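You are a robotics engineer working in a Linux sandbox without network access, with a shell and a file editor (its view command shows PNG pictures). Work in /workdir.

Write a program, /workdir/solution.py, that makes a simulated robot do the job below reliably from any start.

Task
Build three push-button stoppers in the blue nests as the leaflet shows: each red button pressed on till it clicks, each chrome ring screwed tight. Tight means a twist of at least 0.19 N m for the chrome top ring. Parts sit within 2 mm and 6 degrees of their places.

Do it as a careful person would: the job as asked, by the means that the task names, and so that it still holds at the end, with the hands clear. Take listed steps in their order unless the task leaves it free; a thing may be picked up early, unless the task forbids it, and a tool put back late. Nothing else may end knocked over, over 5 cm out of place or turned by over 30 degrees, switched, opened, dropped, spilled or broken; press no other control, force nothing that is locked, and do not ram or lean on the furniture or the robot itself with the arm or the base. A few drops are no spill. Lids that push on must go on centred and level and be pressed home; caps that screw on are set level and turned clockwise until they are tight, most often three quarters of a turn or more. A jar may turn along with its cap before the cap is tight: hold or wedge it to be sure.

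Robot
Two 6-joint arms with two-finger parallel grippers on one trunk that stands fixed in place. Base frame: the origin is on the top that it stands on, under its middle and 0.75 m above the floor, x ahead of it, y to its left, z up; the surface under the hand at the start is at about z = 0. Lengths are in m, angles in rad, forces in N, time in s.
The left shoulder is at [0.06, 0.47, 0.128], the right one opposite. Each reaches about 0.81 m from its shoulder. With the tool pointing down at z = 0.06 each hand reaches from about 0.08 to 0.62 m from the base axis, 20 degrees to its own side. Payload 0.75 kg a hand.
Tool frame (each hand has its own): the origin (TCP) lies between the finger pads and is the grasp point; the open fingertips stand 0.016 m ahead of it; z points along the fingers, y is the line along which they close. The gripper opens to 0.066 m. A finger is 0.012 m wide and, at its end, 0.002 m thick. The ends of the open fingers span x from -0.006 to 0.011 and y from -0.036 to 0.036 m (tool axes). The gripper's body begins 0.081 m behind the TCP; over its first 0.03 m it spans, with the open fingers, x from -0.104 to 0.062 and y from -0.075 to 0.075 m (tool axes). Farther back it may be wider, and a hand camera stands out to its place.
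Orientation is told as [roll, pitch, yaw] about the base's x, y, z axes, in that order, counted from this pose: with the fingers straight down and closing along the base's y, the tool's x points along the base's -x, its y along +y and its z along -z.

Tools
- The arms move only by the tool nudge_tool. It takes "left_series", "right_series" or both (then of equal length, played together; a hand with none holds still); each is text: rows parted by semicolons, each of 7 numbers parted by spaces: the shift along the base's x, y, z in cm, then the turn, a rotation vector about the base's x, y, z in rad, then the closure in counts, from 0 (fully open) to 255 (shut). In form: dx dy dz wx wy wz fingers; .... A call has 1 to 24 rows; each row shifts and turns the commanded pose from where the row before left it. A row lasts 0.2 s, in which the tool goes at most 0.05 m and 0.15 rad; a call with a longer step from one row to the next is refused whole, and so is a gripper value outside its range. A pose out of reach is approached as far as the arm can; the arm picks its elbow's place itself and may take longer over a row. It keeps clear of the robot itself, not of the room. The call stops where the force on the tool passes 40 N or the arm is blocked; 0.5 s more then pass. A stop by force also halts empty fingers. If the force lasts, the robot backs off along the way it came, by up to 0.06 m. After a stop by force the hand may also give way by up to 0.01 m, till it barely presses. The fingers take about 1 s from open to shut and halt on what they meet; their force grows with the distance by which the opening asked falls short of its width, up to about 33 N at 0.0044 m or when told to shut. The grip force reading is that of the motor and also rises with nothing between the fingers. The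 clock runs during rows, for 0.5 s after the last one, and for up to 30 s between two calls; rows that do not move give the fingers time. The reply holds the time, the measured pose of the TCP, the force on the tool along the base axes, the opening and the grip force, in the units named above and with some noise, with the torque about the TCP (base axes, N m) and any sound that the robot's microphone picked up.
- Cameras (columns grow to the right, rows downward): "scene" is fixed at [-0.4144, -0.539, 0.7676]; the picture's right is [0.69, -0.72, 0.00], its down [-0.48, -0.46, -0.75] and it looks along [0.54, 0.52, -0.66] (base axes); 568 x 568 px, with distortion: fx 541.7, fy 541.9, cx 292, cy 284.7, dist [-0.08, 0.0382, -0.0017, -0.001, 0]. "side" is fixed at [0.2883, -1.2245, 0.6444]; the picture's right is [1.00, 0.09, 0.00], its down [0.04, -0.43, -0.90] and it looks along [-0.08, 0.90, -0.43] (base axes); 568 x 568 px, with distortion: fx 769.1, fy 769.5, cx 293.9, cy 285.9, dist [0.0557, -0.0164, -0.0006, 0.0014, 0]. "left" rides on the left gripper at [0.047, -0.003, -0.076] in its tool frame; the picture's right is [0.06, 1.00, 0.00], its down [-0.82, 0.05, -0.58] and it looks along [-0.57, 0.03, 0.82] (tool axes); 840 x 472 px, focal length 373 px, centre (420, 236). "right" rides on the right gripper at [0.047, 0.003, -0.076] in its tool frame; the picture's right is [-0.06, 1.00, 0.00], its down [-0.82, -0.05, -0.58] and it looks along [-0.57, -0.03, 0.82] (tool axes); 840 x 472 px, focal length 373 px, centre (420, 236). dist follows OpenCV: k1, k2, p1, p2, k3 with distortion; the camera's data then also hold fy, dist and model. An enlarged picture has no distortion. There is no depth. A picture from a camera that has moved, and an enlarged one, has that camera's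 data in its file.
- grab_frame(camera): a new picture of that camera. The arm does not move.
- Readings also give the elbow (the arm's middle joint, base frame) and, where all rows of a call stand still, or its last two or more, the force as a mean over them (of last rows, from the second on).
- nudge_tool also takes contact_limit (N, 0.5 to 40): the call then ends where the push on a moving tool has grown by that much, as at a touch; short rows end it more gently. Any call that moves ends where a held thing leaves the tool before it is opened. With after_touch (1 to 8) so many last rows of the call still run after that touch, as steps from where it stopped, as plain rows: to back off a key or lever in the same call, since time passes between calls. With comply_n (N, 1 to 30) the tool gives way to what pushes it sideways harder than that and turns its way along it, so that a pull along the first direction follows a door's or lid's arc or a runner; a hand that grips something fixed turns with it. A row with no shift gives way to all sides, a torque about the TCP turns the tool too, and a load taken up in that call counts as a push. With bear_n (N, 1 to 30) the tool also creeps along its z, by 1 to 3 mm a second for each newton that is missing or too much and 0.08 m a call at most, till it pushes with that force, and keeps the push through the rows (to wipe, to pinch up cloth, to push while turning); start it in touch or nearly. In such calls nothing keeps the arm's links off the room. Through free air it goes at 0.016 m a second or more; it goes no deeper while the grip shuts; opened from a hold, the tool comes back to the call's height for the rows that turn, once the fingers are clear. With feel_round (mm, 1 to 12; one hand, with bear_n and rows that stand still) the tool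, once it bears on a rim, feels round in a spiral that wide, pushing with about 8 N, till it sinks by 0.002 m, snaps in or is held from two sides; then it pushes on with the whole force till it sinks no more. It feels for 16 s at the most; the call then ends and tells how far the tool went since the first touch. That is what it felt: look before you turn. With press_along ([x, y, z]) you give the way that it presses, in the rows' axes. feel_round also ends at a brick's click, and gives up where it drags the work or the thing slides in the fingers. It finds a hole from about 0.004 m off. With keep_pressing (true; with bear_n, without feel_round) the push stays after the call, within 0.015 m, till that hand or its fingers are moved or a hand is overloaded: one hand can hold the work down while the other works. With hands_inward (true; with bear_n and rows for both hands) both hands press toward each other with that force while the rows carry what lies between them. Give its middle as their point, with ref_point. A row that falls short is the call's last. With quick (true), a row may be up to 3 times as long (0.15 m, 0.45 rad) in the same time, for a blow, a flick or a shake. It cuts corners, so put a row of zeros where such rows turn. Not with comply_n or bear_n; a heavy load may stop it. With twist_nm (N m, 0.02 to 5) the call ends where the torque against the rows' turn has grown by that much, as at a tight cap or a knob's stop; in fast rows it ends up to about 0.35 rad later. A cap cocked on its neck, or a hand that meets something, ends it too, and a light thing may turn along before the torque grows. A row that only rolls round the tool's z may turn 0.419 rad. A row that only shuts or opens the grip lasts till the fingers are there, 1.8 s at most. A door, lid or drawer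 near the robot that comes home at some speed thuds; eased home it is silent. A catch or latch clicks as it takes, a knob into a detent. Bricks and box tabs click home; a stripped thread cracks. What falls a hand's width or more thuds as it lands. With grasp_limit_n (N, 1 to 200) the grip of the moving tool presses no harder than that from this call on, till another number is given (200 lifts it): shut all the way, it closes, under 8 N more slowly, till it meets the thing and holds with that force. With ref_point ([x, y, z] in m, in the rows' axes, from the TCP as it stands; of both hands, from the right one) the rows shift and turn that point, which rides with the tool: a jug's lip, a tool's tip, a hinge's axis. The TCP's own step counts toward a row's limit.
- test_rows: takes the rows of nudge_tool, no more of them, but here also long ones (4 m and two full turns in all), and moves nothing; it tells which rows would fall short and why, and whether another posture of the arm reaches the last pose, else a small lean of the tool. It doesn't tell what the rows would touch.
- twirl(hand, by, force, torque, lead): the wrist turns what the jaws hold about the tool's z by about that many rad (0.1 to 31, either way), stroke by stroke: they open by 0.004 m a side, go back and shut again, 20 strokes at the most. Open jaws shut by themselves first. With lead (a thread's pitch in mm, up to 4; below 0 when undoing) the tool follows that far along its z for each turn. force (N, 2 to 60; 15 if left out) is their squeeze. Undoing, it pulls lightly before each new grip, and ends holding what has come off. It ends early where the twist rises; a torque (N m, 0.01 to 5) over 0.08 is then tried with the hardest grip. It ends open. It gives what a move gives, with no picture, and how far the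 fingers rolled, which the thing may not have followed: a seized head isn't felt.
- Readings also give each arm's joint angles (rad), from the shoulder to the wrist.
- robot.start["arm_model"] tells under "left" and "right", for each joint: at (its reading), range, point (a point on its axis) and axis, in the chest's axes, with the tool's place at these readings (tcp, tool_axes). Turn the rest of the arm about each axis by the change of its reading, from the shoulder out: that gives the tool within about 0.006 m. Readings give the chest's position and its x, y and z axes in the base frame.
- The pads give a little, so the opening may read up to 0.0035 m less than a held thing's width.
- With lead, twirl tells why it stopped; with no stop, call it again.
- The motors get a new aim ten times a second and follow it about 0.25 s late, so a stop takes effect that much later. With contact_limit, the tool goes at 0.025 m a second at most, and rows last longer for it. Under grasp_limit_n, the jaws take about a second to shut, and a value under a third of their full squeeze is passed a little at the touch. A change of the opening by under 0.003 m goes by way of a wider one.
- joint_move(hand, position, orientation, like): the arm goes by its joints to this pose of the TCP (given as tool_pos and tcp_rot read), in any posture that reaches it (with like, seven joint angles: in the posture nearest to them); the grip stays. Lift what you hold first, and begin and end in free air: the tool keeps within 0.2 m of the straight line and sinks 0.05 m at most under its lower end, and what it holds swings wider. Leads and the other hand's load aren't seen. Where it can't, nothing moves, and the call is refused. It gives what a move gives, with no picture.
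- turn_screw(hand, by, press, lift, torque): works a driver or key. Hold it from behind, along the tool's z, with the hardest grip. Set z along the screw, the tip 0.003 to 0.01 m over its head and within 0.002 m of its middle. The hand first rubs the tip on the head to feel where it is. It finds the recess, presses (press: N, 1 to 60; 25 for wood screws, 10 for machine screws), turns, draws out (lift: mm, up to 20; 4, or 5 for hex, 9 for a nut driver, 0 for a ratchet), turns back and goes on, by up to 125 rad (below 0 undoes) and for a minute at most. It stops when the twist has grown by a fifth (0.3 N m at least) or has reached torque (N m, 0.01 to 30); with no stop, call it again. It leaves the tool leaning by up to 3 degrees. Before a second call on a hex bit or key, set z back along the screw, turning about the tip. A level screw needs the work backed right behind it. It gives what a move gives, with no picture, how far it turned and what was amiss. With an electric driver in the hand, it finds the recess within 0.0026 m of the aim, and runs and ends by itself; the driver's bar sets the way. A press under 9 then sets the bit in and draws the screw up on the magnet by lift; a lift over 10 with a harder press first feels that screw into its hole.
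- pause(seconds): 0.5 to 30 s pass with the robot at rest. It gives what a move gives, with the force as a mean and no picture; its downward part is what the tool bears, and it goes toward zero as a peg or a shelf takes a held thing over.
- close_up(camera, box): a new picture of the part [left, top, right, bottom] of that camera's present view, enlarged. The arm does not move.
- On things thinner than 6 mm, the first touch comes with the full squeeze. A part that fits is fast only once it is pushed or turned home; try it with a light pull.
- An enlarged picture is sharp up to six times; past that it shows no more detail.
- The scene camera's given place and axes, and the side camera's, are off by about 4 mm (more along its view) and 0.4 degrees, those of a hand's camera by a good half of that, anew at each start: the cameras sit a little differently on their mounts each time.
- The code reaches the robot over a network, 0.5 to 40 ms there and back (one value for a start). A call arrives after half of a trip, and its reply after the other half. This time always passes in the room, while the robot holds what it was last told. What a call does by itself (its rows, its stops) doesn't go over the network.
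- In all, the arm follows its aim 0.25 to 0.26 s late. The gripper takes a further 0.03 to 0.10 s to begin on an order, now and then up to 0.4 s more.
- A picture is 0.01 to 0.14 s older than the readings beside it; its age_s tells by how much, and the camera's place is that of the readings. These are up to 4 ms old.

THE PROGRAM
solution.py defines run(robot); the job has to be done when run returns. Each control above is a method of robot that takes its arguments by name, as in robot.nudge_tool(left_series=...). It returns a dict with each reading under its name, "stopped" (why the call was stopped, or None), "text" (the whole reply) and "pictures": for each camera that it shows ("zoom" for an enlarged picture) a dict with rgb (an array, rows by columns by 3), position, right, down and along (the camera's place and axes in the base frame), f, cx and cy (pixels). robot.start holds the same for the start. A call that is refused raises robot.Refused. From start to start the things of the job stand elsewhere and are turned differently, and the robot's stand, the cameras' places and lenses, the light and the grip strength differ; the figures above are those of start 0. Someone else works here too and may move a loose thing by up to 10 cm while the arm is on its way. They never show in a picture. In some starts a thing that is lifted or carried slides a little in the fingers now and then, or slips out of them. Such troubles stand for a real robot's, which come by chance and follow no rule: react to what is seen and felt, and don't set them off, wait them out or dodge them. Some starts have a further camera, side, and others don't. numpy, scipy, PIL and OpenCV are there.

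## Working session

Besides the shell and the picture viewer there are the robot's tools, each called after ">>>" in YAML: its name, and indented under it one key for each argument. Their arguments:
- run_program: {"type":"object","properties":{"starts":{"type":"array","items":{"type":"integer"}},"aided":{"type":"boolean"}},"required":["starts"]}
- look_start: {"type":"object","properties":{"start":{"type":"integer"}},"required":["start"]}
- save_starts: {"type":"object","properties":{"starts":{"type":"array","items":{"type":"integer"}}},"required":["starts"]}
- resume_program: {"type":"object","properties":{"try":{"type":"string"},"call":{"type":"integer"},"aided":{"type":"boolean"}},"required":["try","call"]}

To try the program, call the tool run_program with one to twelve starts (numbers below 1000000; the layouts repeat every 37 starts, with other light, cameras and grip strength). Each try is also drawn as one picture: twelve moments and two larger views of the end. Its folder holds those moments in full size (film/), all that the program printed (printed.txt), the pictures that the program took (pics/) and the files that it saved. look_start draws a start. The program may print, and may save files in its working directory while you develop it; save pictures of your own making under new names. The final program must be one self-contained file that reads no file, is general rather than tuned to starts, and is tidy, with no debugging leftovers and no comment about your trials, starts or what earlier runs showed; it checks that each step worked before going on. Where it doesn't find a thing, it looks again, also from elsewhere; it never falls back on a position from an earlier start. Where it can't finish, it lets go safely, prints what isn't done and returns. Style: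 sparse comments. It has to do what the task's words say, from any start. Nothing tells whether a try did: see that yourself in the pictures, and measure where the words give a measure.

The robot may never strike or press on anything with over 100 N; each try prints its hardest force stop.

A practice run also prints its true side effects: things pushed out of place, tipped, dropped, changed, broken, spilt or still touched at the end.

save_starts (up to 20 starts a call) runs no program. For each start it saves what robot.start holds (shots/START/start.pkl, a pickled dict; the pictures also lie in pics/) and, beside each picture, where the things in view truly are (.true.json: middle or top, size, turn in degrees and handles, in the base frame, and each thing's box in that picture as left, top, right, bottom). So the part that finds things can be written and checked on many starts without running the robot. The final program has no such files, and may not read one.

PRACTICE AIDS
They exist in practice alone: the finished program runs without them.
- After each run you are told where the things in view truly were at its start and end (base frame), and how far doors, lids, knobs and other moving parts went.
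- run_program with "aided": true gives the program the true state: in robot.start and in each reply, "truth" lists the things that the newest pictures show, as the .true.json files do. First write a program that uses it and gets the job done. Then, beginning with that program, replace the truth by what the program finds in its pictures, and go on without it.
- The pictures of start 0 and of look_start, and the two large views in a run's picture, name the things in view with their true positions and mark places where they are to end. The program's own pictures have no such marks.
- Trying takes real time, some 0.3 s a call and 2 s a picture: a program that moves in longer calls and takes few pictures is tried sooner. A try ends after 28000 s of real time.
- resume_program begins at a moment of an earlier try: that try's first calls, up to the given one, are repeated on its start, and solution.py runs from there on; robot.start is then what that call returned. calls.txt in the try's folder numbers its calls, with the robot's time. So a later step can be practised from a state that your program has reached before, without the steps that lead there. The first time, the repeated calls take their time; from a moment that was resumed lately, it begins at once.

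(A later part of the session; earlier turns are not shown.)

```bash
cd /workdir; cat src/m4_jig.py src/m5_parts.py
```

```text
# ---------------------------------------------------------------- the jig, and calibration on it

NEST_PITCH = 85
NEST_TOP = .033
NEST = lathe((26, 9.5), (26, 32.3), (25, 33.3))


def jig_outline(view, pose):
    blue, mat, steel = (view.colours[name] for name in ('blue', 'mat', 'steel'))
    for y in (-NEST_PITCH, 0, NEST_PITCH):
        yield *silhouette(view, pose, NEST + [0, y * MM, 0]), blue, steel + mat
        floor, mouth = lathe((17, 9.5), y=y), lathe((17, 31.3), y=y)
        for near, far in ((floor, mouth), (mouth, floor)):
            points, normals = silhouette(view, pose, near)
            shown = covered(view, pose, points, far) > 2
            yield points[shown], -normals[shown], blue, view.colours['grey']
    points, normals = silhouette(view, pose, block((-58, 42), (-135, 135), (0, 8.8)), 6)
    top = points[:, 2] > .007
    yield points[top], normals[top], steel, mat


def fingertip_outline(view, pose):
    for side in (-1, 1):
        corners = (np.array([[8.3, 0, 16], [-1, 0, 16], [-6.5, 0, -8.3]]) * MM + [0, view.opening / 2, 0]) * [1, side, 1]
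        for a, b in zip(corners, corners[1:]):
            along = np.diff(view.project(carry(pose, [a, b])), axis=0)[0]
            normal = along[::-1] * [-side, side] / np.linalg.norm(along)
            points = np.linspace(a, b, 16)[1:-1]
            yield points, np.tile(normal, (len(points), 1)), view.colours['black'], 1 - view.colours['black']


def plate_colour(view, jig):
    points = carry(jig, [[x, y, .01] for x in (-.02, .02, .033) for y in (-.125, -.0425, .0425, .125)])
    uv = view.project(points)[None]
    colours = sample(view.image, uv)[0] / view.white_balance
    return colours[(sample(view.clear, uv)[0] > .9) & (colours.max(1) < 235) & (colours.min(1) > 50)]


def find_jig(view):
    """Best place for three blue rings in a row."""
    cell, height = .003, NEST_TOP - .006
    xs, ys = np.meshgrid(np.arange(0, .6, cell), np.arange(-.4, .4, cell), indexing='ij')
    top = sample(view.colours['blue'], view.project(np.dstack([xs, ys, np.full_like(xs, height)])))
    u, v = np.mgrid[-45:46, -45:46] * cell
    best = 0, None
    for yaw in np.radians(np.arange(-60, 61, 4)):
        for pitch in np.array([.9, 1, 1.1]) * NEST_PITCH * MM:
            radius = np.min([np.hypot(u + k * pitch * np.sin(yaw), v - k * pitch * np.cos(yaw)) for k in (-1, 0, 1)], 0)
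            rings = (radius < .029) & (radius > .012)
            score = cv2.filter2D(top, -1, (rings - 1. * ((radius > .036) & (radius < .046))) / rings.sum())
            if score.max() > best[0]:
                best = score.max(), shift(xs.flat[score.argmax()], ys.flat[score.argmax()]) @ turn(z=yaw)
    return best[1] if best[0] > .35 else None


def align_jig(view, guess):
    """Swings the expected jig about the camera until its nests cover the blue in the picture."""
    template = np.zeros_like(view.clear)
    for y in (-NEST_PITCH, 0, NEST_PITCH):
        nest = np.ones_like(template)
        view.blank(nest, carry(guess, NEST + [0, y * MM, 0]))
        template += 1 - nest
    template = (template - cv2.blur(template, (41, 41))) * view.clear
    score = cv2.matchTemplate(cv2.copyMakeBorder(view.colours['blue'], 50, 50, 50, 50, 0), template, cv2.TM_CCORR)
    down, right = np.array(np.unravel_index(score.argmax(), score.shape)) - 50
    return view.pose @ turn(-down / view.focal, right / view.focal) @ inverse(view.pose) @ guess


class Calibration:
    """Joint offsets and camera mounts of both arms, and the jig's place, from views of the jig."""
    ARM_SPREAD = np.array([12, 12, 12, 50, 50, 50, 3, 3, 3, 6, 6, 6, 3, 3, 2]) * 1e-3
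    LOOSENESS = np.diag(np.array([.4, .4, .4, 1.5, 1.5, 1.5]) ** 2) * 1e-6

    def __init__(self, arms, jig):
        self.arms, self.jig = arms, jig
        self.values = np.r_[np.zeros(15 * len(arms)), jig[:2, 3], heading(jig[:, 0])]
        self.spread = np.r_[np.tile(self.ARM_SPREAD, len(arms)), .2, .2, .3]
        self.expected = self.values.copy()
        self.sightings = []
        self.fingertips, self.greys = ({arm: [] for arm in arms} for _ in range(2))

    def add(self, view, guess):
        fit = fit_outline(view, jig_outline, guess, [.03] * 3 + [.12] * 3, (16, 12, 8, 5, 3, 2, 2))
        if fit.edges < 90 or fit.support < .45:
            return False
        axes = np.kron(np.eye(2), fit.pose[:3, :3])
        doubt = np.linalg.inv(axes.T @ fit.information @ axes + np.eye(6) * 100) * 4 + self.LOOSENESS
        self.sightings.append((view.arm, view.q, inverse(view.pose) @ fit.pose, np.linalg.inv(np.linalg.cholesky(doubt))))
        tips = fit_outline(view, fingertip_outline, view.tool, [.004] * 3 + [1e-5] * 3, (26, 14, 8, 4, 2, 2), clear=np.ones_like(view.clear))
        if tips.support > .65:
            self.fingertips[view.arm].append((inverse(view.pose) @ tips.pose)[:3, 3])
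        self.greys[view.arm] += list(plate_colour(view, fit.pose))
        if len(self.greys[view.arm]) > 15:
            view.arm.white_balance = np.median([grey.mean() / grey for grey in self.greys[view.arm]], axis=0)
        self.solve()
        view.update()
        return True

    def residuals(self, values):
        x, y, yaw = values[-3:]
        jig, out = shift(x, y) @ turn(z=yaw), []
        own = dict(zip(self.arms, values[:-3].reshape(-1, 15)))
        for arm, q, seen, weight in self.sightings:
            camera = shift(*own[arm][12:]) @ forward(arm.name, q + own[arm][:6]) @ stepped(arm.stated_mount, own[arm][6:12])
            out.append(weight @ step_between(np.eye(4), inverse(jig) @ camera @ seen))
        for arm, seen in self.fingertips.items():
            if seen:
                out.append(carry(stepped(arm.stated_mount, own[arm][6:12]), np.median(seen, axis=0)) / .0004)
        return np.concatenate(out + [(values - self.expected) / self.spread])

    def solve(self):
        self.values = least_squares(self.residuals, self.values, x_scale=self.spread, loss='soft_l1', f_scale=2).x
        x, y, yaw = self.values[-3:]
        self.jig = shift(x, y) @ turn(z=yaw)
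        for arm, own in zip(self.arms, self.values[:-3].reshape(-1, 15)):
            arm.offset, arm.mount, arm.base = own[:6], stepped(arm.stated_mount, own[6:12]), own[12:]


# ---------------------------------------------------------------- parts

UPRIGHT = np.eye(4)


@dataclass(eq=False)
class Kind:
    """A part's frame has its origin in the middle of its foot, z along its axis, x toward the body's lug.

    Heights are those of the foot, over the table: where it meets the stack (entry) and where it belongs (seat).
    The fingertips stay above the rim."""
    name: str
    radius: float
    height: float
    colour: str
    pieces: list
    width: float
    grip: float
    entry: float
    seat: float
    rim: float
    hole: np.ndarray = None
    rests: list = field(default_factory=lambda: [UPRIGHT])

    def outline(self, view, pose, any_ground=False):
        inner = view.colours[self.colour]
        outer = np.ones_like(inner) if any_ground and self.colour in ('steel', 'grey') else 1 - inner
        for piece in self.pieces:
            points, normals = silhouette(view, pose, piece)
            for other in self.pieces:
                if other is not piece and len(points):
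                    bare = covered(view, pose, points, other) < -.5
                    points, normals = points[bare], normals[bare]
            yield points, normals, inner, outer
        if self.hole is not None:
            points, normals = silhouette(view, pose, self.hole)
            yield points, -normals, inner, np.ones_like(inner) if self.colour == 'grey' else outer


VALVE = Kind('valve', .015, .062, 'steel', [lathe((15, 1.5), (15, 4)), lathe((5, 4), (5, 60), (3, 62))],
             width=.01, grip=.042, entry=.033, seat=.01, rim=.033)
GASKET = Kind('gasket', .0145, .004, 'orange', [lathe((14.5, 0), (14.5, 3.2))],
              width=.029, grip=.001, entry=.072, seat=.014, rim=.033, rests=[shift(z=.034), UPRIGHT])
BODY = Kind('body', .027, .042, 'grey', [lathe((25.5, 21), (27, 23), (27, 32), (25.5, 34)),
                                           lathe((24.2, 34), (24.2, 40.5), (23.3, 42)), lathe((16.2, 0), (16.2, 20))],
            width=.054, grip=.029, entry=.072, seat=.018, rim=.033, hole=lathe((10.75, 42)))
SPRING = Kind('spring', .008, .022, 'wire', [lathe((7.3, .5), (7.8, 1.3), (7.8, 20.7), (7.3, 21.5))],
              width=.016, grip=.015, entry=.072, seat=.04, rim=.06)
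BUTTON = Kind('button', .014, .016, 'red', [lathe((14, .3), (14, 13.5), (12.5, 16))],
              width=.028, grip=.009, entry=.072, seat=.062, rim=.06)
RING = Kind('ring', .0285, .019, 'steel', [lathe((27.8, 14.4), (25.6, 17.4), (22, 19.6))],
            width=.057, grip=.008, entry=.066, seat=.056, rim=.048, hole=lathe((15.1, 17.8)))
KINDS = VALVE, GASKET, BODY, SPRING, BUTTON, RING


@dataclass(eq=False)
class Part:
    kind: Kind
    pose: np.ndarray
    quality: float = 0
    lug_seen: bool = False

    @property
    def middle(self):
        return carry(self.pose, [0, 0, self.kind.height / 2])

    @property
    def top(self):
        return carry(self.pose, np.vstack(self.kind.pieces))[:, 2].max()


def likely_places(view, kind, rest, cells):
    """Scores places on the table by the colours just inside and outside the outline a part would have there."""
    inner = view.colours[kind.colour]
    corners = carry(rest, np.vstack(kind.pieces)[::3])
    widest = carry(rest, kind.pieces[0]).mean(0)
    window = int(kind.radius * 1.6 * view.focal / view.eye[2]) + 3
    uv = view.project(cells + widest).astype(int)
    shown = (uv >= 0).all(1) & (uv < inner.shape[::-1]).all(1) & (np.linalg.norm(cells - view.eye, axis=1) < .52)
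    cells, uv = cells[shown], uv[shown]
    cells = cells[cv2.blur(inner * view.clear, (window, window))[uv[:, 1], uv[:, 0]] > .2][:30000]
    if not len(cells):
        return []
    ways = np.c_[np.cos(ROUND[::3]), np.sin(ROUND[::3]), np.zeros(16)]
    slant = (cells - view.eye)[:, :2] / (view.eye[2] - widest[2])
    sectors, sector = np.unique(np.round(slant * 8), axis=0, return_inverse=True)
    reach = ways @ corners.T + (sectors / 8 @ ways[:, :2].T)[..., None] * corners[:, 2]
    rim = cells[:, None] + corners[reach.argmax(2)][sector.ravel()]
    margin = ways * np.maximum(np.linalg.norm(cells - view.eye, axis=1), .2)[:, None, None]
    inside, outside = view.project(rim - margin * .01), view.project(rim + margin * .0175)
    seen = sample(view.clear, inside) * sample(view.clear, outside)
    score = (sample(inner, inside) * (1 - sample(inner, outside)) * seen).sum(1) / np.maximum(seen.sum(1), 13)
    places = []
    while score.max() > .42 and len(places) < 8:
        best = cells[score.argmax()]
        places.append((score.max(), shift(*best) @ rest))
        score[np.linalg.norm(cells - best, axis=1) < kind.radius * 1.5] = 0
    return places


def share(view, pose, points, colour):
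    """Mean of a colour over those points of a part that the fingers do not hide."""
    uv = view.project(carry(pose, points))[None]
    seen = sample(view.clear, uv)
    return (sample(view.colours[colour], uv) * seen).sum() / max(seen.sum(), 1)


def looks_right(view, kind, pose):
    if kind is BODY:
        return share(view, pose, lathe((6, 42), (14, 42), (20, 42), (26, 32)), 'black') > .45
    if kind is RING:
        return share(view, pose, lathe((20, 19), (24, 18)), 'steel') > .45 > share(view, pose, lathe((5, 17), (10, 17)), 'steel')
    if kind is VALVE:
        points = lathe((2, 20), (2, 35), (2, 50), (10, 4))
        return share(view, pose, points, 'grey') > .75 and share(view, pose, points, 'steel') > .4
    return True


def locate(view, kind, guess, any_ground=False):
    """Fits a part that rests on the table near the guess."""
    spread = [.004, .004, .0005, 1e-5, 1e-5, 1e-5 if abs(guess[2, 2]) > .99 else .15]
    scale = view.focal / np.linalg.norm(guess[:3, 3] - view.eye)
    return fit_outline(view, lambda *at: kind.outline(*at, any_ground), guess, spread, (round(.003 * scale) + 1, 3, 2))


def turned_to_lug(view, pose, doubt=9):
    """The body's pose with x toward the white mark on its lug, or None if the mark is not seen."""
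    angles = np.radians(np.arange(360))
    ways = np.c_[np.cos(angles), np.sin(angles), np.zeros(360)]
    uv = view.project(carry(pose, np.array([ways * radius + [0, 0, .0332] for radius in (.029, .030, .031, .033)])))
    grey = (sample(view.colours['grey'], uv[:3]) * sample(view.clear, uv[:3])).min(0)
    red = sample(view.image, uv)[..., 0] + 8
    light, tip = np.log(red[:3].mean(0)), np.log(red[3])
    flanks = np.max([np.min([np.roll(ring, side * k) for k in steps], axis=0)
                     for ring, steps in ((light, (5, 6, 7)), (tip, (3, 4, 5))) for side in (-1, 1)], axis=0)
    score = (light - flanks) * grey * np.exp(-.5 * (wrapped(angles) / doubt) ** 2)
    k = score.argmax()
    if score[k] < .45:
        return None
    near = np.arange(-6, 7)
    weight = np.maximum(light[(k + near) % 360] - (light[k] + flanks[k]) / 2, 0)
    return pose @ turn(z=np.radians(k + near @ weight / weight.sum()))


def sighting(view, kind, pose, quality):
    lug = turned_to_lug(view, pose) if kind is BODY else None
    return Part(kind, pose, quality) if lug is None else Part(kind, lug, quality + .2, True)


def locate_held(view, kind, held, doubt, reaches, any_ground=False):
    """Fits a part between the fingers, which may have slid along the pads or swung between them."""
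    guess, axes, spread = view.tool @ held, view.tool[:3, :3], np.zeros((6, 6))
    spread[:3, :3] = axes * [doubt, .0006, doubt]
    spread[3:, 3:] = axes * [.004, 15 * doubt, .004]
    spread[:3, 3:] = np.cross(spread[3:, 3:].T, guess[:3, 3] - carry(view.tool, PAD)).T
    return fit_outline(view, lambda *at: kind.outline(*at, any_ground), guess, spread, reaches)


STEM = lathe((5, 14), (5, 70), (3, 72))


def locate_stem(view, nest):
    def outline(view, pose):
        points, normals = silhouette(view, pose, STEM, 2)
        upper = points[:, 2] > .031
        yield points[upper], normals[upper], view.colours['grey'], np.ones_like(view.clear)

    return fit_outline(view, outline, nest, [.002, .002, .0002, 1e-5, 1e-5, 1e-5], (8, 4, 2, 2))


def shows_seated(view, kind, seat):
    """Whether a picture shows a part in its place on the stack."""
    nest = raised(seat, -kind.seat)
    if kind is VALVE:
        stem = locate_stem(view, nest)
        return stem.support > .45 and distance(stem.pose[:, 3], nest[:, 3]) < .003
    if kind in (GASKET, SPRING):
        face, colour = (lathe((9, 18), (11, 18)), 'brown') if kind is GASKET else (lathe((7, 61)), 'wire')
        shown = (covered(view, nest, face, STEM) < -2) & (kind is SPRING or covered(view, nest, face, lathe((18, 33))) > 1)
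        return share(view, nest, face[shown], colour) > .4 if shown.any() else False
    fit = fit_outline(view, lambda *at: kind.outline(*at, kind is not BUTTON), seat,
                      [.0015, .0015, .003, .02, .02, 1e-5], (8, 4, 2, 2))
    if fit.support < (.3 if kind is RING else .55) or abs(fit.pose - seat)[:3, 3].max() > .003:
        return False
    if kind is BODY:
        lug = turned_to_lug(view, fit.pose)
        return lug is not None and abs(wrapped(heading(lug[:, 0]) - heading(seat[:, 0]))) < .1
    return kind is BUTTON or share(view, fit.pose, lathe((20, 19), (24, 18)), 'steel') > .45
```

```bash
cd /workdir; cat src/m6_station.py src/m7_plan.py
```

```text
# ---------------------------------------------------------------- the station

HAND_SPHERES = np.array([[0, 60, -96, 18], [0, -60, -96, 18], [0, 0, -108, 35], [50, 0, -85, 16], [-80, 0, -114, 30],
                         [0, 0, -160, 40], [0, 0, -200, 42]]) * MM
FINGER_SPHERES = np.array([[6, 20, -52, 24], [5, 9, -20, 15], [4, 4, 0, 9], [4, 1, 11, 5]]) * MM


def hand_spheres(opening):
    fingers = [(FINGER_SPHERES + [0, opening / 2, 0, 0]) * [1, side, 1, 1] for side in (-1, 1)]
    return np.vstack([HAND_SPHERES, *fingers])


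def from_box(points, low, high):
    return np.linalg.norm(np.maximum(np.maximum(low - points, points - high), 0), axis=-1)


def from_rod(points, a, b):
    a, b = np.array(a), np.array(b)
    along = np.clip((points - a) @ (b - a) / ((b - a) @ (b - a)), 0, 1)
    return np.linalg.norm(points - a - along[:, None] * (b - a), axis=1)


def from_posts(points, posts):
    """Distances to upright cylinders given as (x, y, radius, top)."""
    sideways = np.linalg.norm(points[:, None, :2] - posts[:, :2], axis=2) - posts[:, 2]
    above = points[:, 2:] - posts[:, 3]
    return np.hypot(np.maximum(sideways, 0), np.maximum(above, 0)) + np.minimum(np.maximum(sideways, above), 0)


def kept_above(arm, q, height):
    pose = arm.pose_at(q)
    lifted = arm.solve(raised(pose, height - pose[2, 3])) if pose[2, 3] < height - .002 else None
    return q if lifted is None else lifted


ALONG_LEAFLET = np.arange(-.36, .4, .01)
PEGS = np.array([[.04, y, 0] for y in (.21, .28, .35)])
ROBOT_FEET = np.array([[-.005, 0, .052, .07], [.06, .47, .085, .2], [.06, -.47, .085, .2],
                       [.06, .47, .1, .008], [.06, -.47, .1, .008]])


class Station:
    """Both arms, the fixtures round the jig, and where the loose parts were last seen."""

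    def __init__(self, robot):
        self.robot = robot
        self.arms = [Arm(robot, name) for name in SHOULDER]
        self.jig = None
        self.leaflet, self.paper = (-.3, .34), np.zeros(len(ALONG_LEAFLET))
        self.loose, self.places, self.fitted = [], None, [0, 0, 0]
        self.cells = np.array([[x, y, .01] for x in np.arange(-.06, .68, .02) for y in np.arange(-.6, .62, .02)])

    def nest(self, index):
        return self.jig @ shift(y=(index - 1) * NEST_PITCH * MM)

    def from_furniture(self, points):
        local = carry(inverse(self.jig), points)
        x, y, z = local.T
        leaflet = np.maximum(from_box(local, [.19, self.leaflet[0], 0], [1, self.leaflet[1], .265]), .868 * (.19 - x) + .497 * z)
        cartons = from_box(np.c_[x, abs(y + .015), z], [.255, .38, 0], [1, .55, .075])
        return np.min([leaflet, cartons, .37 - x, .6 - y, from_rod(points, [0, 0, .04], [-.25, 0, .7]) - .03], axis=0)

    def note_leaflet(self, view):
        """Narrows down where the leaflet stands, from where its foot hides the mat."""
        points = carry(self.jig, [[.2, y, .018] for y in ALONG_LEAFLET])
        uv = view.project(points)[None]
        seen = sample(view.clear, uv)[0] * (np.linalg.norm(points - view.eye, axis=1) < .6)
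        inside = ((ALONG_LEAFLET - carry(inverse(self.jig), view.eye)[1]) * (ALONG_LEAFLET - .03) > 0)
        self.paper += seen * (sample(view.colours['steel'], uv)[0] * inside - sample(view.colours['mat'], uv)[0])
        score = np.convolve(np.clip(self.paper, -1, 1), np.ones(41), 'same')
        likely = ALONG_LEAFLET[(score > score.max() - 1.5) & (abs(ALONG_LEAFLET - .03) < .13)]
        if len(likely):
            self.leaflet = likely[0] - .21, likely[-1] + .21

    def fixed_posts(self):
        posts = [[*carry(self.jig, peg)[:2], .008, .046] for peg in PEGS]
        for index, count in enumerate(self.fitted):
            pieces = [(0, 0, .026, NEST_TOP), (-.031, .009, .003, .047), (-.031, -.009, .003, .047)]
            pieces += [(0, 0, kind.radius, kind.seat + kind.height) for kind in KINDS[:count]]
            posts += [[*carry(self.nest(index), [x, y, 0])[:2], radius, top] for x, y, radius, top in pieces]
        return np.vstack([ROBOT_FEET, posts])

    def posts(self, away_from=None):
        """What stands on the table, leaving out the thing at a given point."""
        parts = [[*part.middle[:2], part.kind.radius, part.top] for part in self.loose]
        posts = np.vstack([self.fixed_posts(), *parts])
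        return posts if away_from is None else posts[np.linalg.norm(posts[:, :2] - away_from[:2], axis=1) > .008]

    def clearance(self, arm, q, opening, posts):
        """Smallest gap between the hand and anything round it."""
        spheres = hand_spheres(opening)
        points = carry(arm.pose_at(q), spheres[:, :3])
        elbow = carry(shift(*SHOULDER[arm.name]) @ turn(z=q[0]) @ turn(y=q[1]), [0, 0, .3])
        gaps = np.min([self.from_furniture(points), from_posts(points, posts).min(1),
                       from_rod(points, SHOULDER[arm.name], elbow) - .03], axis=0) - spheres[:, 3]
        over_table = (points[:, 2] - spheres[:, 3])[:len(HAND_SPHERES)]
        return min(gaps.min(), over_table.min(), self.from_furniture(elbow[None])[0] - .03)

    def allows(self, arm, pose, margin=.015):
        q = arm.solve(pose)
        return q is not None and self.clearance(arm, q, FULL_OPENING, self.posts()) > margin

    def travel(self, arm, goal, rest=2):
        """Goes through free air, drawn in toward the shoulder where the direct way is tight."""
        target = arm.solve(goal)
        if target is None:
            raise Failed(f'the {arm.name} arm cannot reach that far')
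        drawn_in = joints_for(arm.name, tool_pose(SHOULDER[arm.name] + [.28, 0, .06]))
        first, last = (np.r_[q[0], drawn_in[1:5], q[5]] for q in (arm.q, target))
        best = -np.inf, None
        for stops in ([target], [last, target], [first, target], [first, last, target]):
            path, here = [], arm.q
            for q in stops:
                length = np.linalg.norm(forward(arm.name, q)[:3, 3] - forward(arm.name, here)[:3, 3])
                turning = max(abs(q - here).max(), abs(q[0] - q[5] - here[0] + here[5]))
                path += list(np.linspace(here, q, int(max(length / .036, turning / .125)) + 2)[1:])
                here = q
            path = [kept_above(arm, q, min(arm.pose[2, 3], goal[2, 3])) for q in path]
            gaps = [1] if self.jig is None else [self.clearance(arm, q, arm.width, self.posts()) for q in [arm.q] + path]
            score = min(gaps) - min(gaps[0], gaps[-1], .025)
            if score > best[0]:
                best = score, path
            if score > -.002:
                break
        reply = arm.follow(best[1], rest)
        if reply['stopped'] or np.linalg.norm(step_between(arm.pose, goal)[:3]) > .04:
            raise Failed(f'the {arm.name} arm was stopped on its way: {reply["stopped"]}')

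    def home(self, arm):
        return tool_pose(SHOULDER[arm.name] * [1, .97, 1] + [.22, 0, .1])

    def park(self, arm):
        if np.linalg.norm(step_between(arm.pose, self.home(arm))[:3]) > .03:
            self.travel(arm, self.home(arm), rest=0)

    def call_in(self, arm):
        for other in self.arms:
            if other is not arm:
                self.park(other)

    def calibrate(self):
        calibration = None
        for arm in self.arms:
            self.call_in(arm)
            side = np.sign(SHOULDER[arm.name][1])
            for x, y in ((.28, .21), (.24, .14), (.33, .26), (.2, .26), (.33, .14)):
                self.travel(arm, tool_pose([x, side * y, .26], -side * np.pi / 2, .26))
                view = arm.look()
                guess = find_jig(view)
                if guess is not None:
                    trial = calibration or Calibration(self.arms, guess)
                    if trial.add(view, guess):
                        calibration, self.jig = trial, trial.jig
                        break
            else:
                raise Failed('the jig was not found')
            good = 0
            for yaw, lean, gap in ((0, 0, .25), (1.3, .3, .25), (2.7, -.25, .21), (1.5, 0, .2), (0, .6, .3),
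                                   (-1.4, 0, .2), (-2.7, -.1, .2), (-.8, .3, .22)):
                for index in (1, 1 + side):
                    point = carry(self.nest(index), [0, 0, NEST_TOP])
                    pose = tool_pose(point, heading(point - SHOULDER[arm.name]) + yaw, lean)
                    pose = pose @ shift(.28 * gap - .047, 0, .076 - .96 * gap)
                    if self.allows(arm, pose):
                        self.travel(arm, pose)
                        view = arm.look()
                        good += calibration.add(view, align_jig(view, self.jig))
                        self.jig = calibration.jig
                        if good > 2:
                            self.note_leaflet(view)
                        break
            if good < 4:
                raise Failed(f'the {arm.name} camera could not be calibrated on the jig')

    def in_sight(self, camera):
        """Which table cells a camera shows closely enough, past the open fingers."""
        local = carry(inverse(camera), self.cells)
        u, v = (local[:, :2] / np.maximum(local[:, 2:], .01)).T
        past_fingers = (v < -.27 + .15 * np.maximum(abs(u) - .4, 0)) | (abs(u) < .2 + .3 * (v + .1))
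        return (abs(u) < .85) & (v > -.55) & (v < .25) & past_fingers & (np.linalg.norm(local, axis=1) < .47)

    def lookouts(self, arm):
        for bearing in np.radians(np.arange(-110, 41, 25)) * np.sign(SHOULDER[arm.name][1]):
            for radius in (.2, .3, .4, .48):
                point = carry(shift(*SHOULDER[arm.name]) @ turn(z=bearing), [radius, 0, .1])
                for yaw in (-2.8, -1.9, -1, 0, 1, 1.9, 2.8):
                    for lean in (0, .3):
                        pose = tool_pose(point, bearing + yaw, lean)
                        if self.allows(arm, pose, .04):
                            yield pose

    def survey(self, done, near=None):
        """Looks over the table until the condition holds: always where most is unseen, and first near a given point."""
        wanted = (self.from_furniture(self.cells) > .01) & (from_posts(self.cells, ROBOT_FEET).min(1) > 0)
        wanted &= np.min([np.linalg.norm(self.cells[:, :2] - point[:2], axis=1) for point in SHOULDER.values()], 0) < .66
        weight = np.ones(len(self.cells)) if near is None else 1 / (.01 + ((self.cells - near)[:, :2] ** 2).sum(1)) ** 3
        options = [(arm, pose, self.in_sight(pose @ arm.mount) & wanted) for arm in self.arms for pose in self.lookouts(arm)]
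        unseen, active = wanted.copy(), max(self.arms, key=lambda arm: distance(arm.pose[:, 3], self.home(arm)[:, 3]))

        def worth(option):
            arm, pose, cells = option
            effort = 4 + abs(arm.solve(pose) - arm.q).max() + 2 * (arm is not active)
            return weight[cells & unseen].sum() / effort if (cells & unseen).sum() > 3 else 0

        while not done():
            active, pose, cells = best = max(options, key=worth)
            if not worth(best):
                return False
            self.call_in(active)
            self.travel(active, pose)
            self.observe(active.look())
            unseen &= ~cells
        return True

    def floor(self, point):
        """Height of the table or of the plate that lies on it."""
        x, y, _ = carry(inverse(self.jig), point)
        if abs(x + .008) < .05 and abs(y) < .135:
            return .01
        return .006 if abs(x - .037) < .025 and abs(abs(y) - .28) < .1 else 0

    def candidates(self, view, kind):
        """Parts of one kind that a picture may show, the likeliest first."""
        if self.places is None:
            places = np.array(np.meshgrid(np.arange(-.1, .72, .002), np.arange(-.66, .68, .002), 0)).reshape(3, -1).T
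            taken = np.vstack([ROBOT_FEET[1:] * [1, 1, .8, 1], [[*self.nest(k)[:2, 3], .024, 1] for k in range(3)]])
            self.places = places[(self.from_furniture(places) > .004) & (from_posts(places, taken).min(1) > .004)]
        found = []
        for rest in kind.rests:
            for score, guess in likely_places(view, kind, rest, self.places):
                if self.from_furniture(np.linspace(guess[:3, 3], view.eye, 12)).min() <= 0:
                    continue
                aloft = kind is GASKET and rest[2, 3] > .03
                on_peg = aloft and min(distance(guess[:, 3], peg) for peg in carry(self.jig, PEGS)) < .012
                if not aloft:
                    guess[:3, 3] += (view.eye - guess[:3, 3]) * self.floor(guess[:3, 3]) / view.eye[2]
                fit = locate(view, kind, guess)
                if fit.support > .45 and score * fit.support > .3 and looks_right(view, kind, fit.pose):
                    found.append(sighting(view, kind, fit.pose, score * fit.support + .3 * on_peg))
        return sorted((part for part in found if part.quality > .36), key=lambda part: -part.quality)

    def observe(self, view):
        """Notes the loose parts that a picture shows, doubts those that it should show, and returns the former."""
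        seen = []
        for kind in (GASKET, BUTTON, BODY, RING, VALVE, SPRING):
            for part in self.candidates(view, kind):
                if view.shows(part.middle) or all(kind is not other.kind for other in seen):
                    seen.append(self.remember(part))
                    for piece in kind.pieces:
                        view.blank(view.clear, carry(part.pose, piece), 2)
        for index in range(3):
            view.blank(view.clear, carry(self.nest(index), lathe((28, 10), (28, 78))))
        for part in [part for part in self.loose if part not in seen]:
            rim = carry(part.pose, lathe((part.kind.radius / MM, part.kind.height / 2 / MM)))
            if np.linalg.norm(part.middle - view.eye) < .3 and view.shows(rim):
                self.doubt(part)
        view.update()
        return seen

    def remember(self, part):
        for known in self.loose:
            if distance(known.middle, part.middle) < max(known.kind.radius, part.kind.radius, .016):
                if known.kind is part.kind or part.quality > known.quality:
                    if known.lug_seen and not part.lug_seen and distance(known.middle, part.middle) < .006:
                        part.pose[:3, :3], part.lug_seen = known.pose[:3, :3], True
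                    known.kind, known.pose, known.lug_seen = part.kind, part.pose, part.lug_seen
                    known.quality = max(min(part.quality, 1), known.quality)
                return known
        self.loose.append(part)
        return part

    def doubt(self, part, amount=.25):
        part.quality -= amount
        if part.quality < .36 and part in self.loose:
            self.loose.remove(part)

    def stock(self, kind, quality=0):
        return sorted((part for part in self.loose if part.kind is kind and part.quality > quality), key=lambda part: -part.quality)


# ---------------------------------------------------------------- choosing grasps

YAWS = np.radians(np.arange(0, 360, 15))
CARRY_HEIGHT = .088
LEEWAY = .012


@dataclass
class Way:
    """How one hand takes a part (at a height over its foot, where it has a given width) and where it puts it."""
    cost: float = np.inf
    arm: Arm = None
    yaw: float = 0
    lean: float = 0
    grip: float = 0
    width: float = 0
    put_yaw: float = 0
    target: np.ndarray = None


def standing(pose):
    return abs(pose[2, 2]) > .985


def yaws_across(pose):
    """Tool headings at which the fingers close across a part's axis."""
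    return YAWS if standing(pose) else heading(pose[:, 2]) + np.array([0, np.pi])


def lowest_tip(tool):
    return carry(tool, FINGERTIPS)[:, 2].min()


def lowest_point(kind, pose):
    return carry(pose, np.vstack([*kind.pieces, [0, 0, 0]]))[:, 2].min()


def grasp_pose(part, way):
    pose = tool_pose(carry(part.pose, [0, 0, way.grip]), way.yaw, way.lean) @ shift(*-PAD)
    floor = lowest_point(part.kind, part.pose)
    if part.kind is BODY and way.grip > BODY.grip:
        floor += .034
    elif floor > .025:
        return pose
    return raised(pose, max(floor + .001 - lowest_tip(pose), 0))


def hover_pose(grasp):
    """Back along the fingers, so that the part stays in the middle of the picture."""
    return grasp @ shift(z=-min((.115 - grasp[2, 3]) / -grasp[2, 2], .12))


def carry_pose(tool, kind, held):
    return raised(tool, CARRY_HEIGHT - min(lowest_tip(tool), lowest_point(kind, tool @ held)))


def held_upright(kind, held):
    """Gaskets and springs are the same either way up."""
    flip = kind in (GASKET, SPRING) and held[2, 2] > 0
    return held @ shift(z=kind.height) @ turn(y=np.pi) if flip else held


def put_pose(kind, held, target, yaw):
    """The tool pose that holds a part at the target; the lug of a standing body settles the heading."""
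    tilt = np.arctan2(target[:2, 2] @ [np.cos(yaw), np.sin(yaw)], target[2, 2])
    pose = tool_pose([0, 0, 0], yaw, np.arctan2(-held[0, 2], -held[2, 2]) - tilt)
    if kind is BODY and standing(target):
        pose = turn(z=heading(target[:, 0]) - heading((pose @ held)[:, 0])) @ pose
    return shift(*target[:3, 3] - carry(pose, held[:3, 3])) @ pose


def stop_short(put, rim):
    return raised(put, max(rim + .002 - lowest_tip(put), 0))


class Planner:
    def __init__(self, station):
        self.station = station
        self.tried = []

    def strain(self, arm, low, high, opening, posts):
        """How awkward it is to work at a pose and to come to it from above."""
        q, above = arm.solve(low), [arm.solve(pose) for pose in high]
        if q is None or any(joints is None for joints in above):
            return np.inf
        gap = self.station.clearance(arm, q, opening, posts)
        if gap < .001 or any(self.station.clearance(arm, joints, opening, posts) < .006 for joints in above):
            return np.inf
        stretch, spheres = min(joints[2] for joints in [q, *above]), hand_spheres(opening)
        from_shoulder = np.linalg.norm((carry(low, spheres[:, :3]) - SHOULDER[arm.name])[:, :2], axis=1) - spheres[:, 3]
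        return (4 * ramp(stretch, 1.2, .5) + 3 * ramp(gap, .012, 0) + ramp(gap, .03, 0) + 2 * ramp(q[2], 2.5, 2.95)
                + 2 * ramp(abs(q[5]), 2.4, 2.9) + .15 * abs(q[5]) + 2 * ramp(q[4], .5, .1)
                + 3 * np.arccos(min(-low[2, 2], 1)) + 4 * ramp(from_shoulder.min(), .12, .08))

    def worn(self, part, way):
        """Extra cost of a way that is like one already tried at this place."""
        return sum(2 + 4 * (abs(wrapped(old.yaw - way.yaw)) + abs(old.lean - way.lean) < .3) for place, old in self.tried
                   if distance(place, part.middle) < .015 and old.arm is way.arm and abs(wrapped(old.yaw - way.yaw)) < .7)

    def grasps(self, part):
        kind, posts, found = part.kind, self.station.posts(part.middle), []
        upright = part.pose[2, 2] > .985
        for arm in self.station.arms:
            for lean in (0, .25, -.25, .5, -.5) if upright else (0, .3, -.3, .65, -.65, .8, -.8, .9, -.9):
                for yaw in yaws_across(part.pose):
                    way = Way(0, arm, yaw, lean, kind.grip, kind.width)
                    if kind is SPRING and not standing(part.pose):
                        way.grip = kind.height / 2
                    if kind is BODY and upright:
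                        lug = yaw - heading(part.pose[:, 0])
                        way.cost = abs(np.sin(lug)) + .5 * (np.cos(lug) > 0)
                        if abs(np.sin(lug)) > .8:
                            way.cost, way.grip, way.width = 4, .039, .048
                    grasp = grasp_pose(part, way)
                    held = held_upright(kind, inverse(grasp) @ part.pose)
                    above = [hover_pose(grasp), carry_pose(grasp, kind, held)]
                    way.cost += self.strain(arm, grasp, above, min(way.width + LEEWAY, FULL_OPENING), posts) + self.worn(part, way)
                    if way.cost < np.inf:
                        found.append((way, held))
        return sorted(found, key=lambda option: option[0].cost)

    def put(self, arm, kind, held, target, rim):
        """Cost and heading of the easiest way to set a held part down."""
        posts, best = self.station.posts(target[:3, 3]), (np.inf, 0)
        for yaw in [0] if kind is BODY and standing(target) else yaws_across(target):
            pose = put_pose(kind, held, target, yaw)
            if pose[2, 2] < -.55:
                pose = stop_short(pose, rim)
                above = [carry_pose(pose, kind, held), hover_pose(pose)]
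                best = min(best, (self.strain(arm, pose, above, kind.width + .008, posts), yaw))
        return best

    def direct(self, kind, grasps, target, rim):
        best, puts = Way(), {}
        for way, held in grasps:
            if way.cost >= best.cost:
                break
            key = way.arm, *held[:3, 0 if kind is BODY else 2].round(2)
            if key not in puts:
                puts[key] = self.put(way.arm, kind, held, target, rim)
            cost, yaw = puts[key]
            if way.cost + cost < best.cost:
                best = replace(way, cost=way.cost + cost, put_yaw=yaw, target=target)
        return best

    def free_spots(self, part, goal):
        """Bare places on the mat, a few for each arm, from which the goal is easy to serve."""
        station = self.station
        cells, spots = station.cells, []
        room = np.minimum(from_posts(cells * [1, 1, 0], station.posts(part.middle)).min(1), station.from_furniture(cells) - .04)
        bare = [max(station.floor(cell + .04 * np.array([x, y, 0])) for x in (-1, 0, 1) for y in (-1, 0, 1)) == 0 for cell in cells]
        cells, room = cells[bare & (room > .05) & (cells[:, 0] > .1)], room[bare & (room > .05) & (cells[:, 0] > .1)]
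        reach = [np.linalg.norm(cells[:, :2] - point[:2], axis=1) for point in SHOULDER.values()]
        for bother in (np.maximum(*reach), abs(reach[0] - .38), abs(reach[1] - .38)):
            score = bother + .2 * np.linalg.norm(cells - goal[:3, 3], axis=1) - np.minimum(room, .09)
            for _ in range(2):
                spots.append(cells[score.argmin()] * [1, 1, 0])
                score[np.linalg.norm(cells - spots[-1], axis=1) < .08] += 1
        return spots

    def route(self, part, goal, stopovers=1):
        """The first leg of the easiest way to the goal, with the cost of the whole."""
        kind, grasps = part.kind, self.grasps(part)
        best = self.direct(kind, grasps, goal, kind.rim)
        if best.cost < 7 or not stopovers:
            return best
        for spot in self.free_spots(part, goal):
            for heading_there in np.pi + np.array([0, .8, -.8, 1.6, -1.6] if kind is BODY else [0]):
                target = shift(*spot) @ turn(z=heading_there)
                first = self.direct(kind, grasps, target, -.001)
                if first.cost + 1 < best.cost:
                    part.pose, pose = target, part.pose
                    first.cost += self.route(part, goal, stopovers - 1).cost + 1
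                    part.pose = pose
                    best = min(best, first, key=lambda way: way.cost)
                    break
        return best
```

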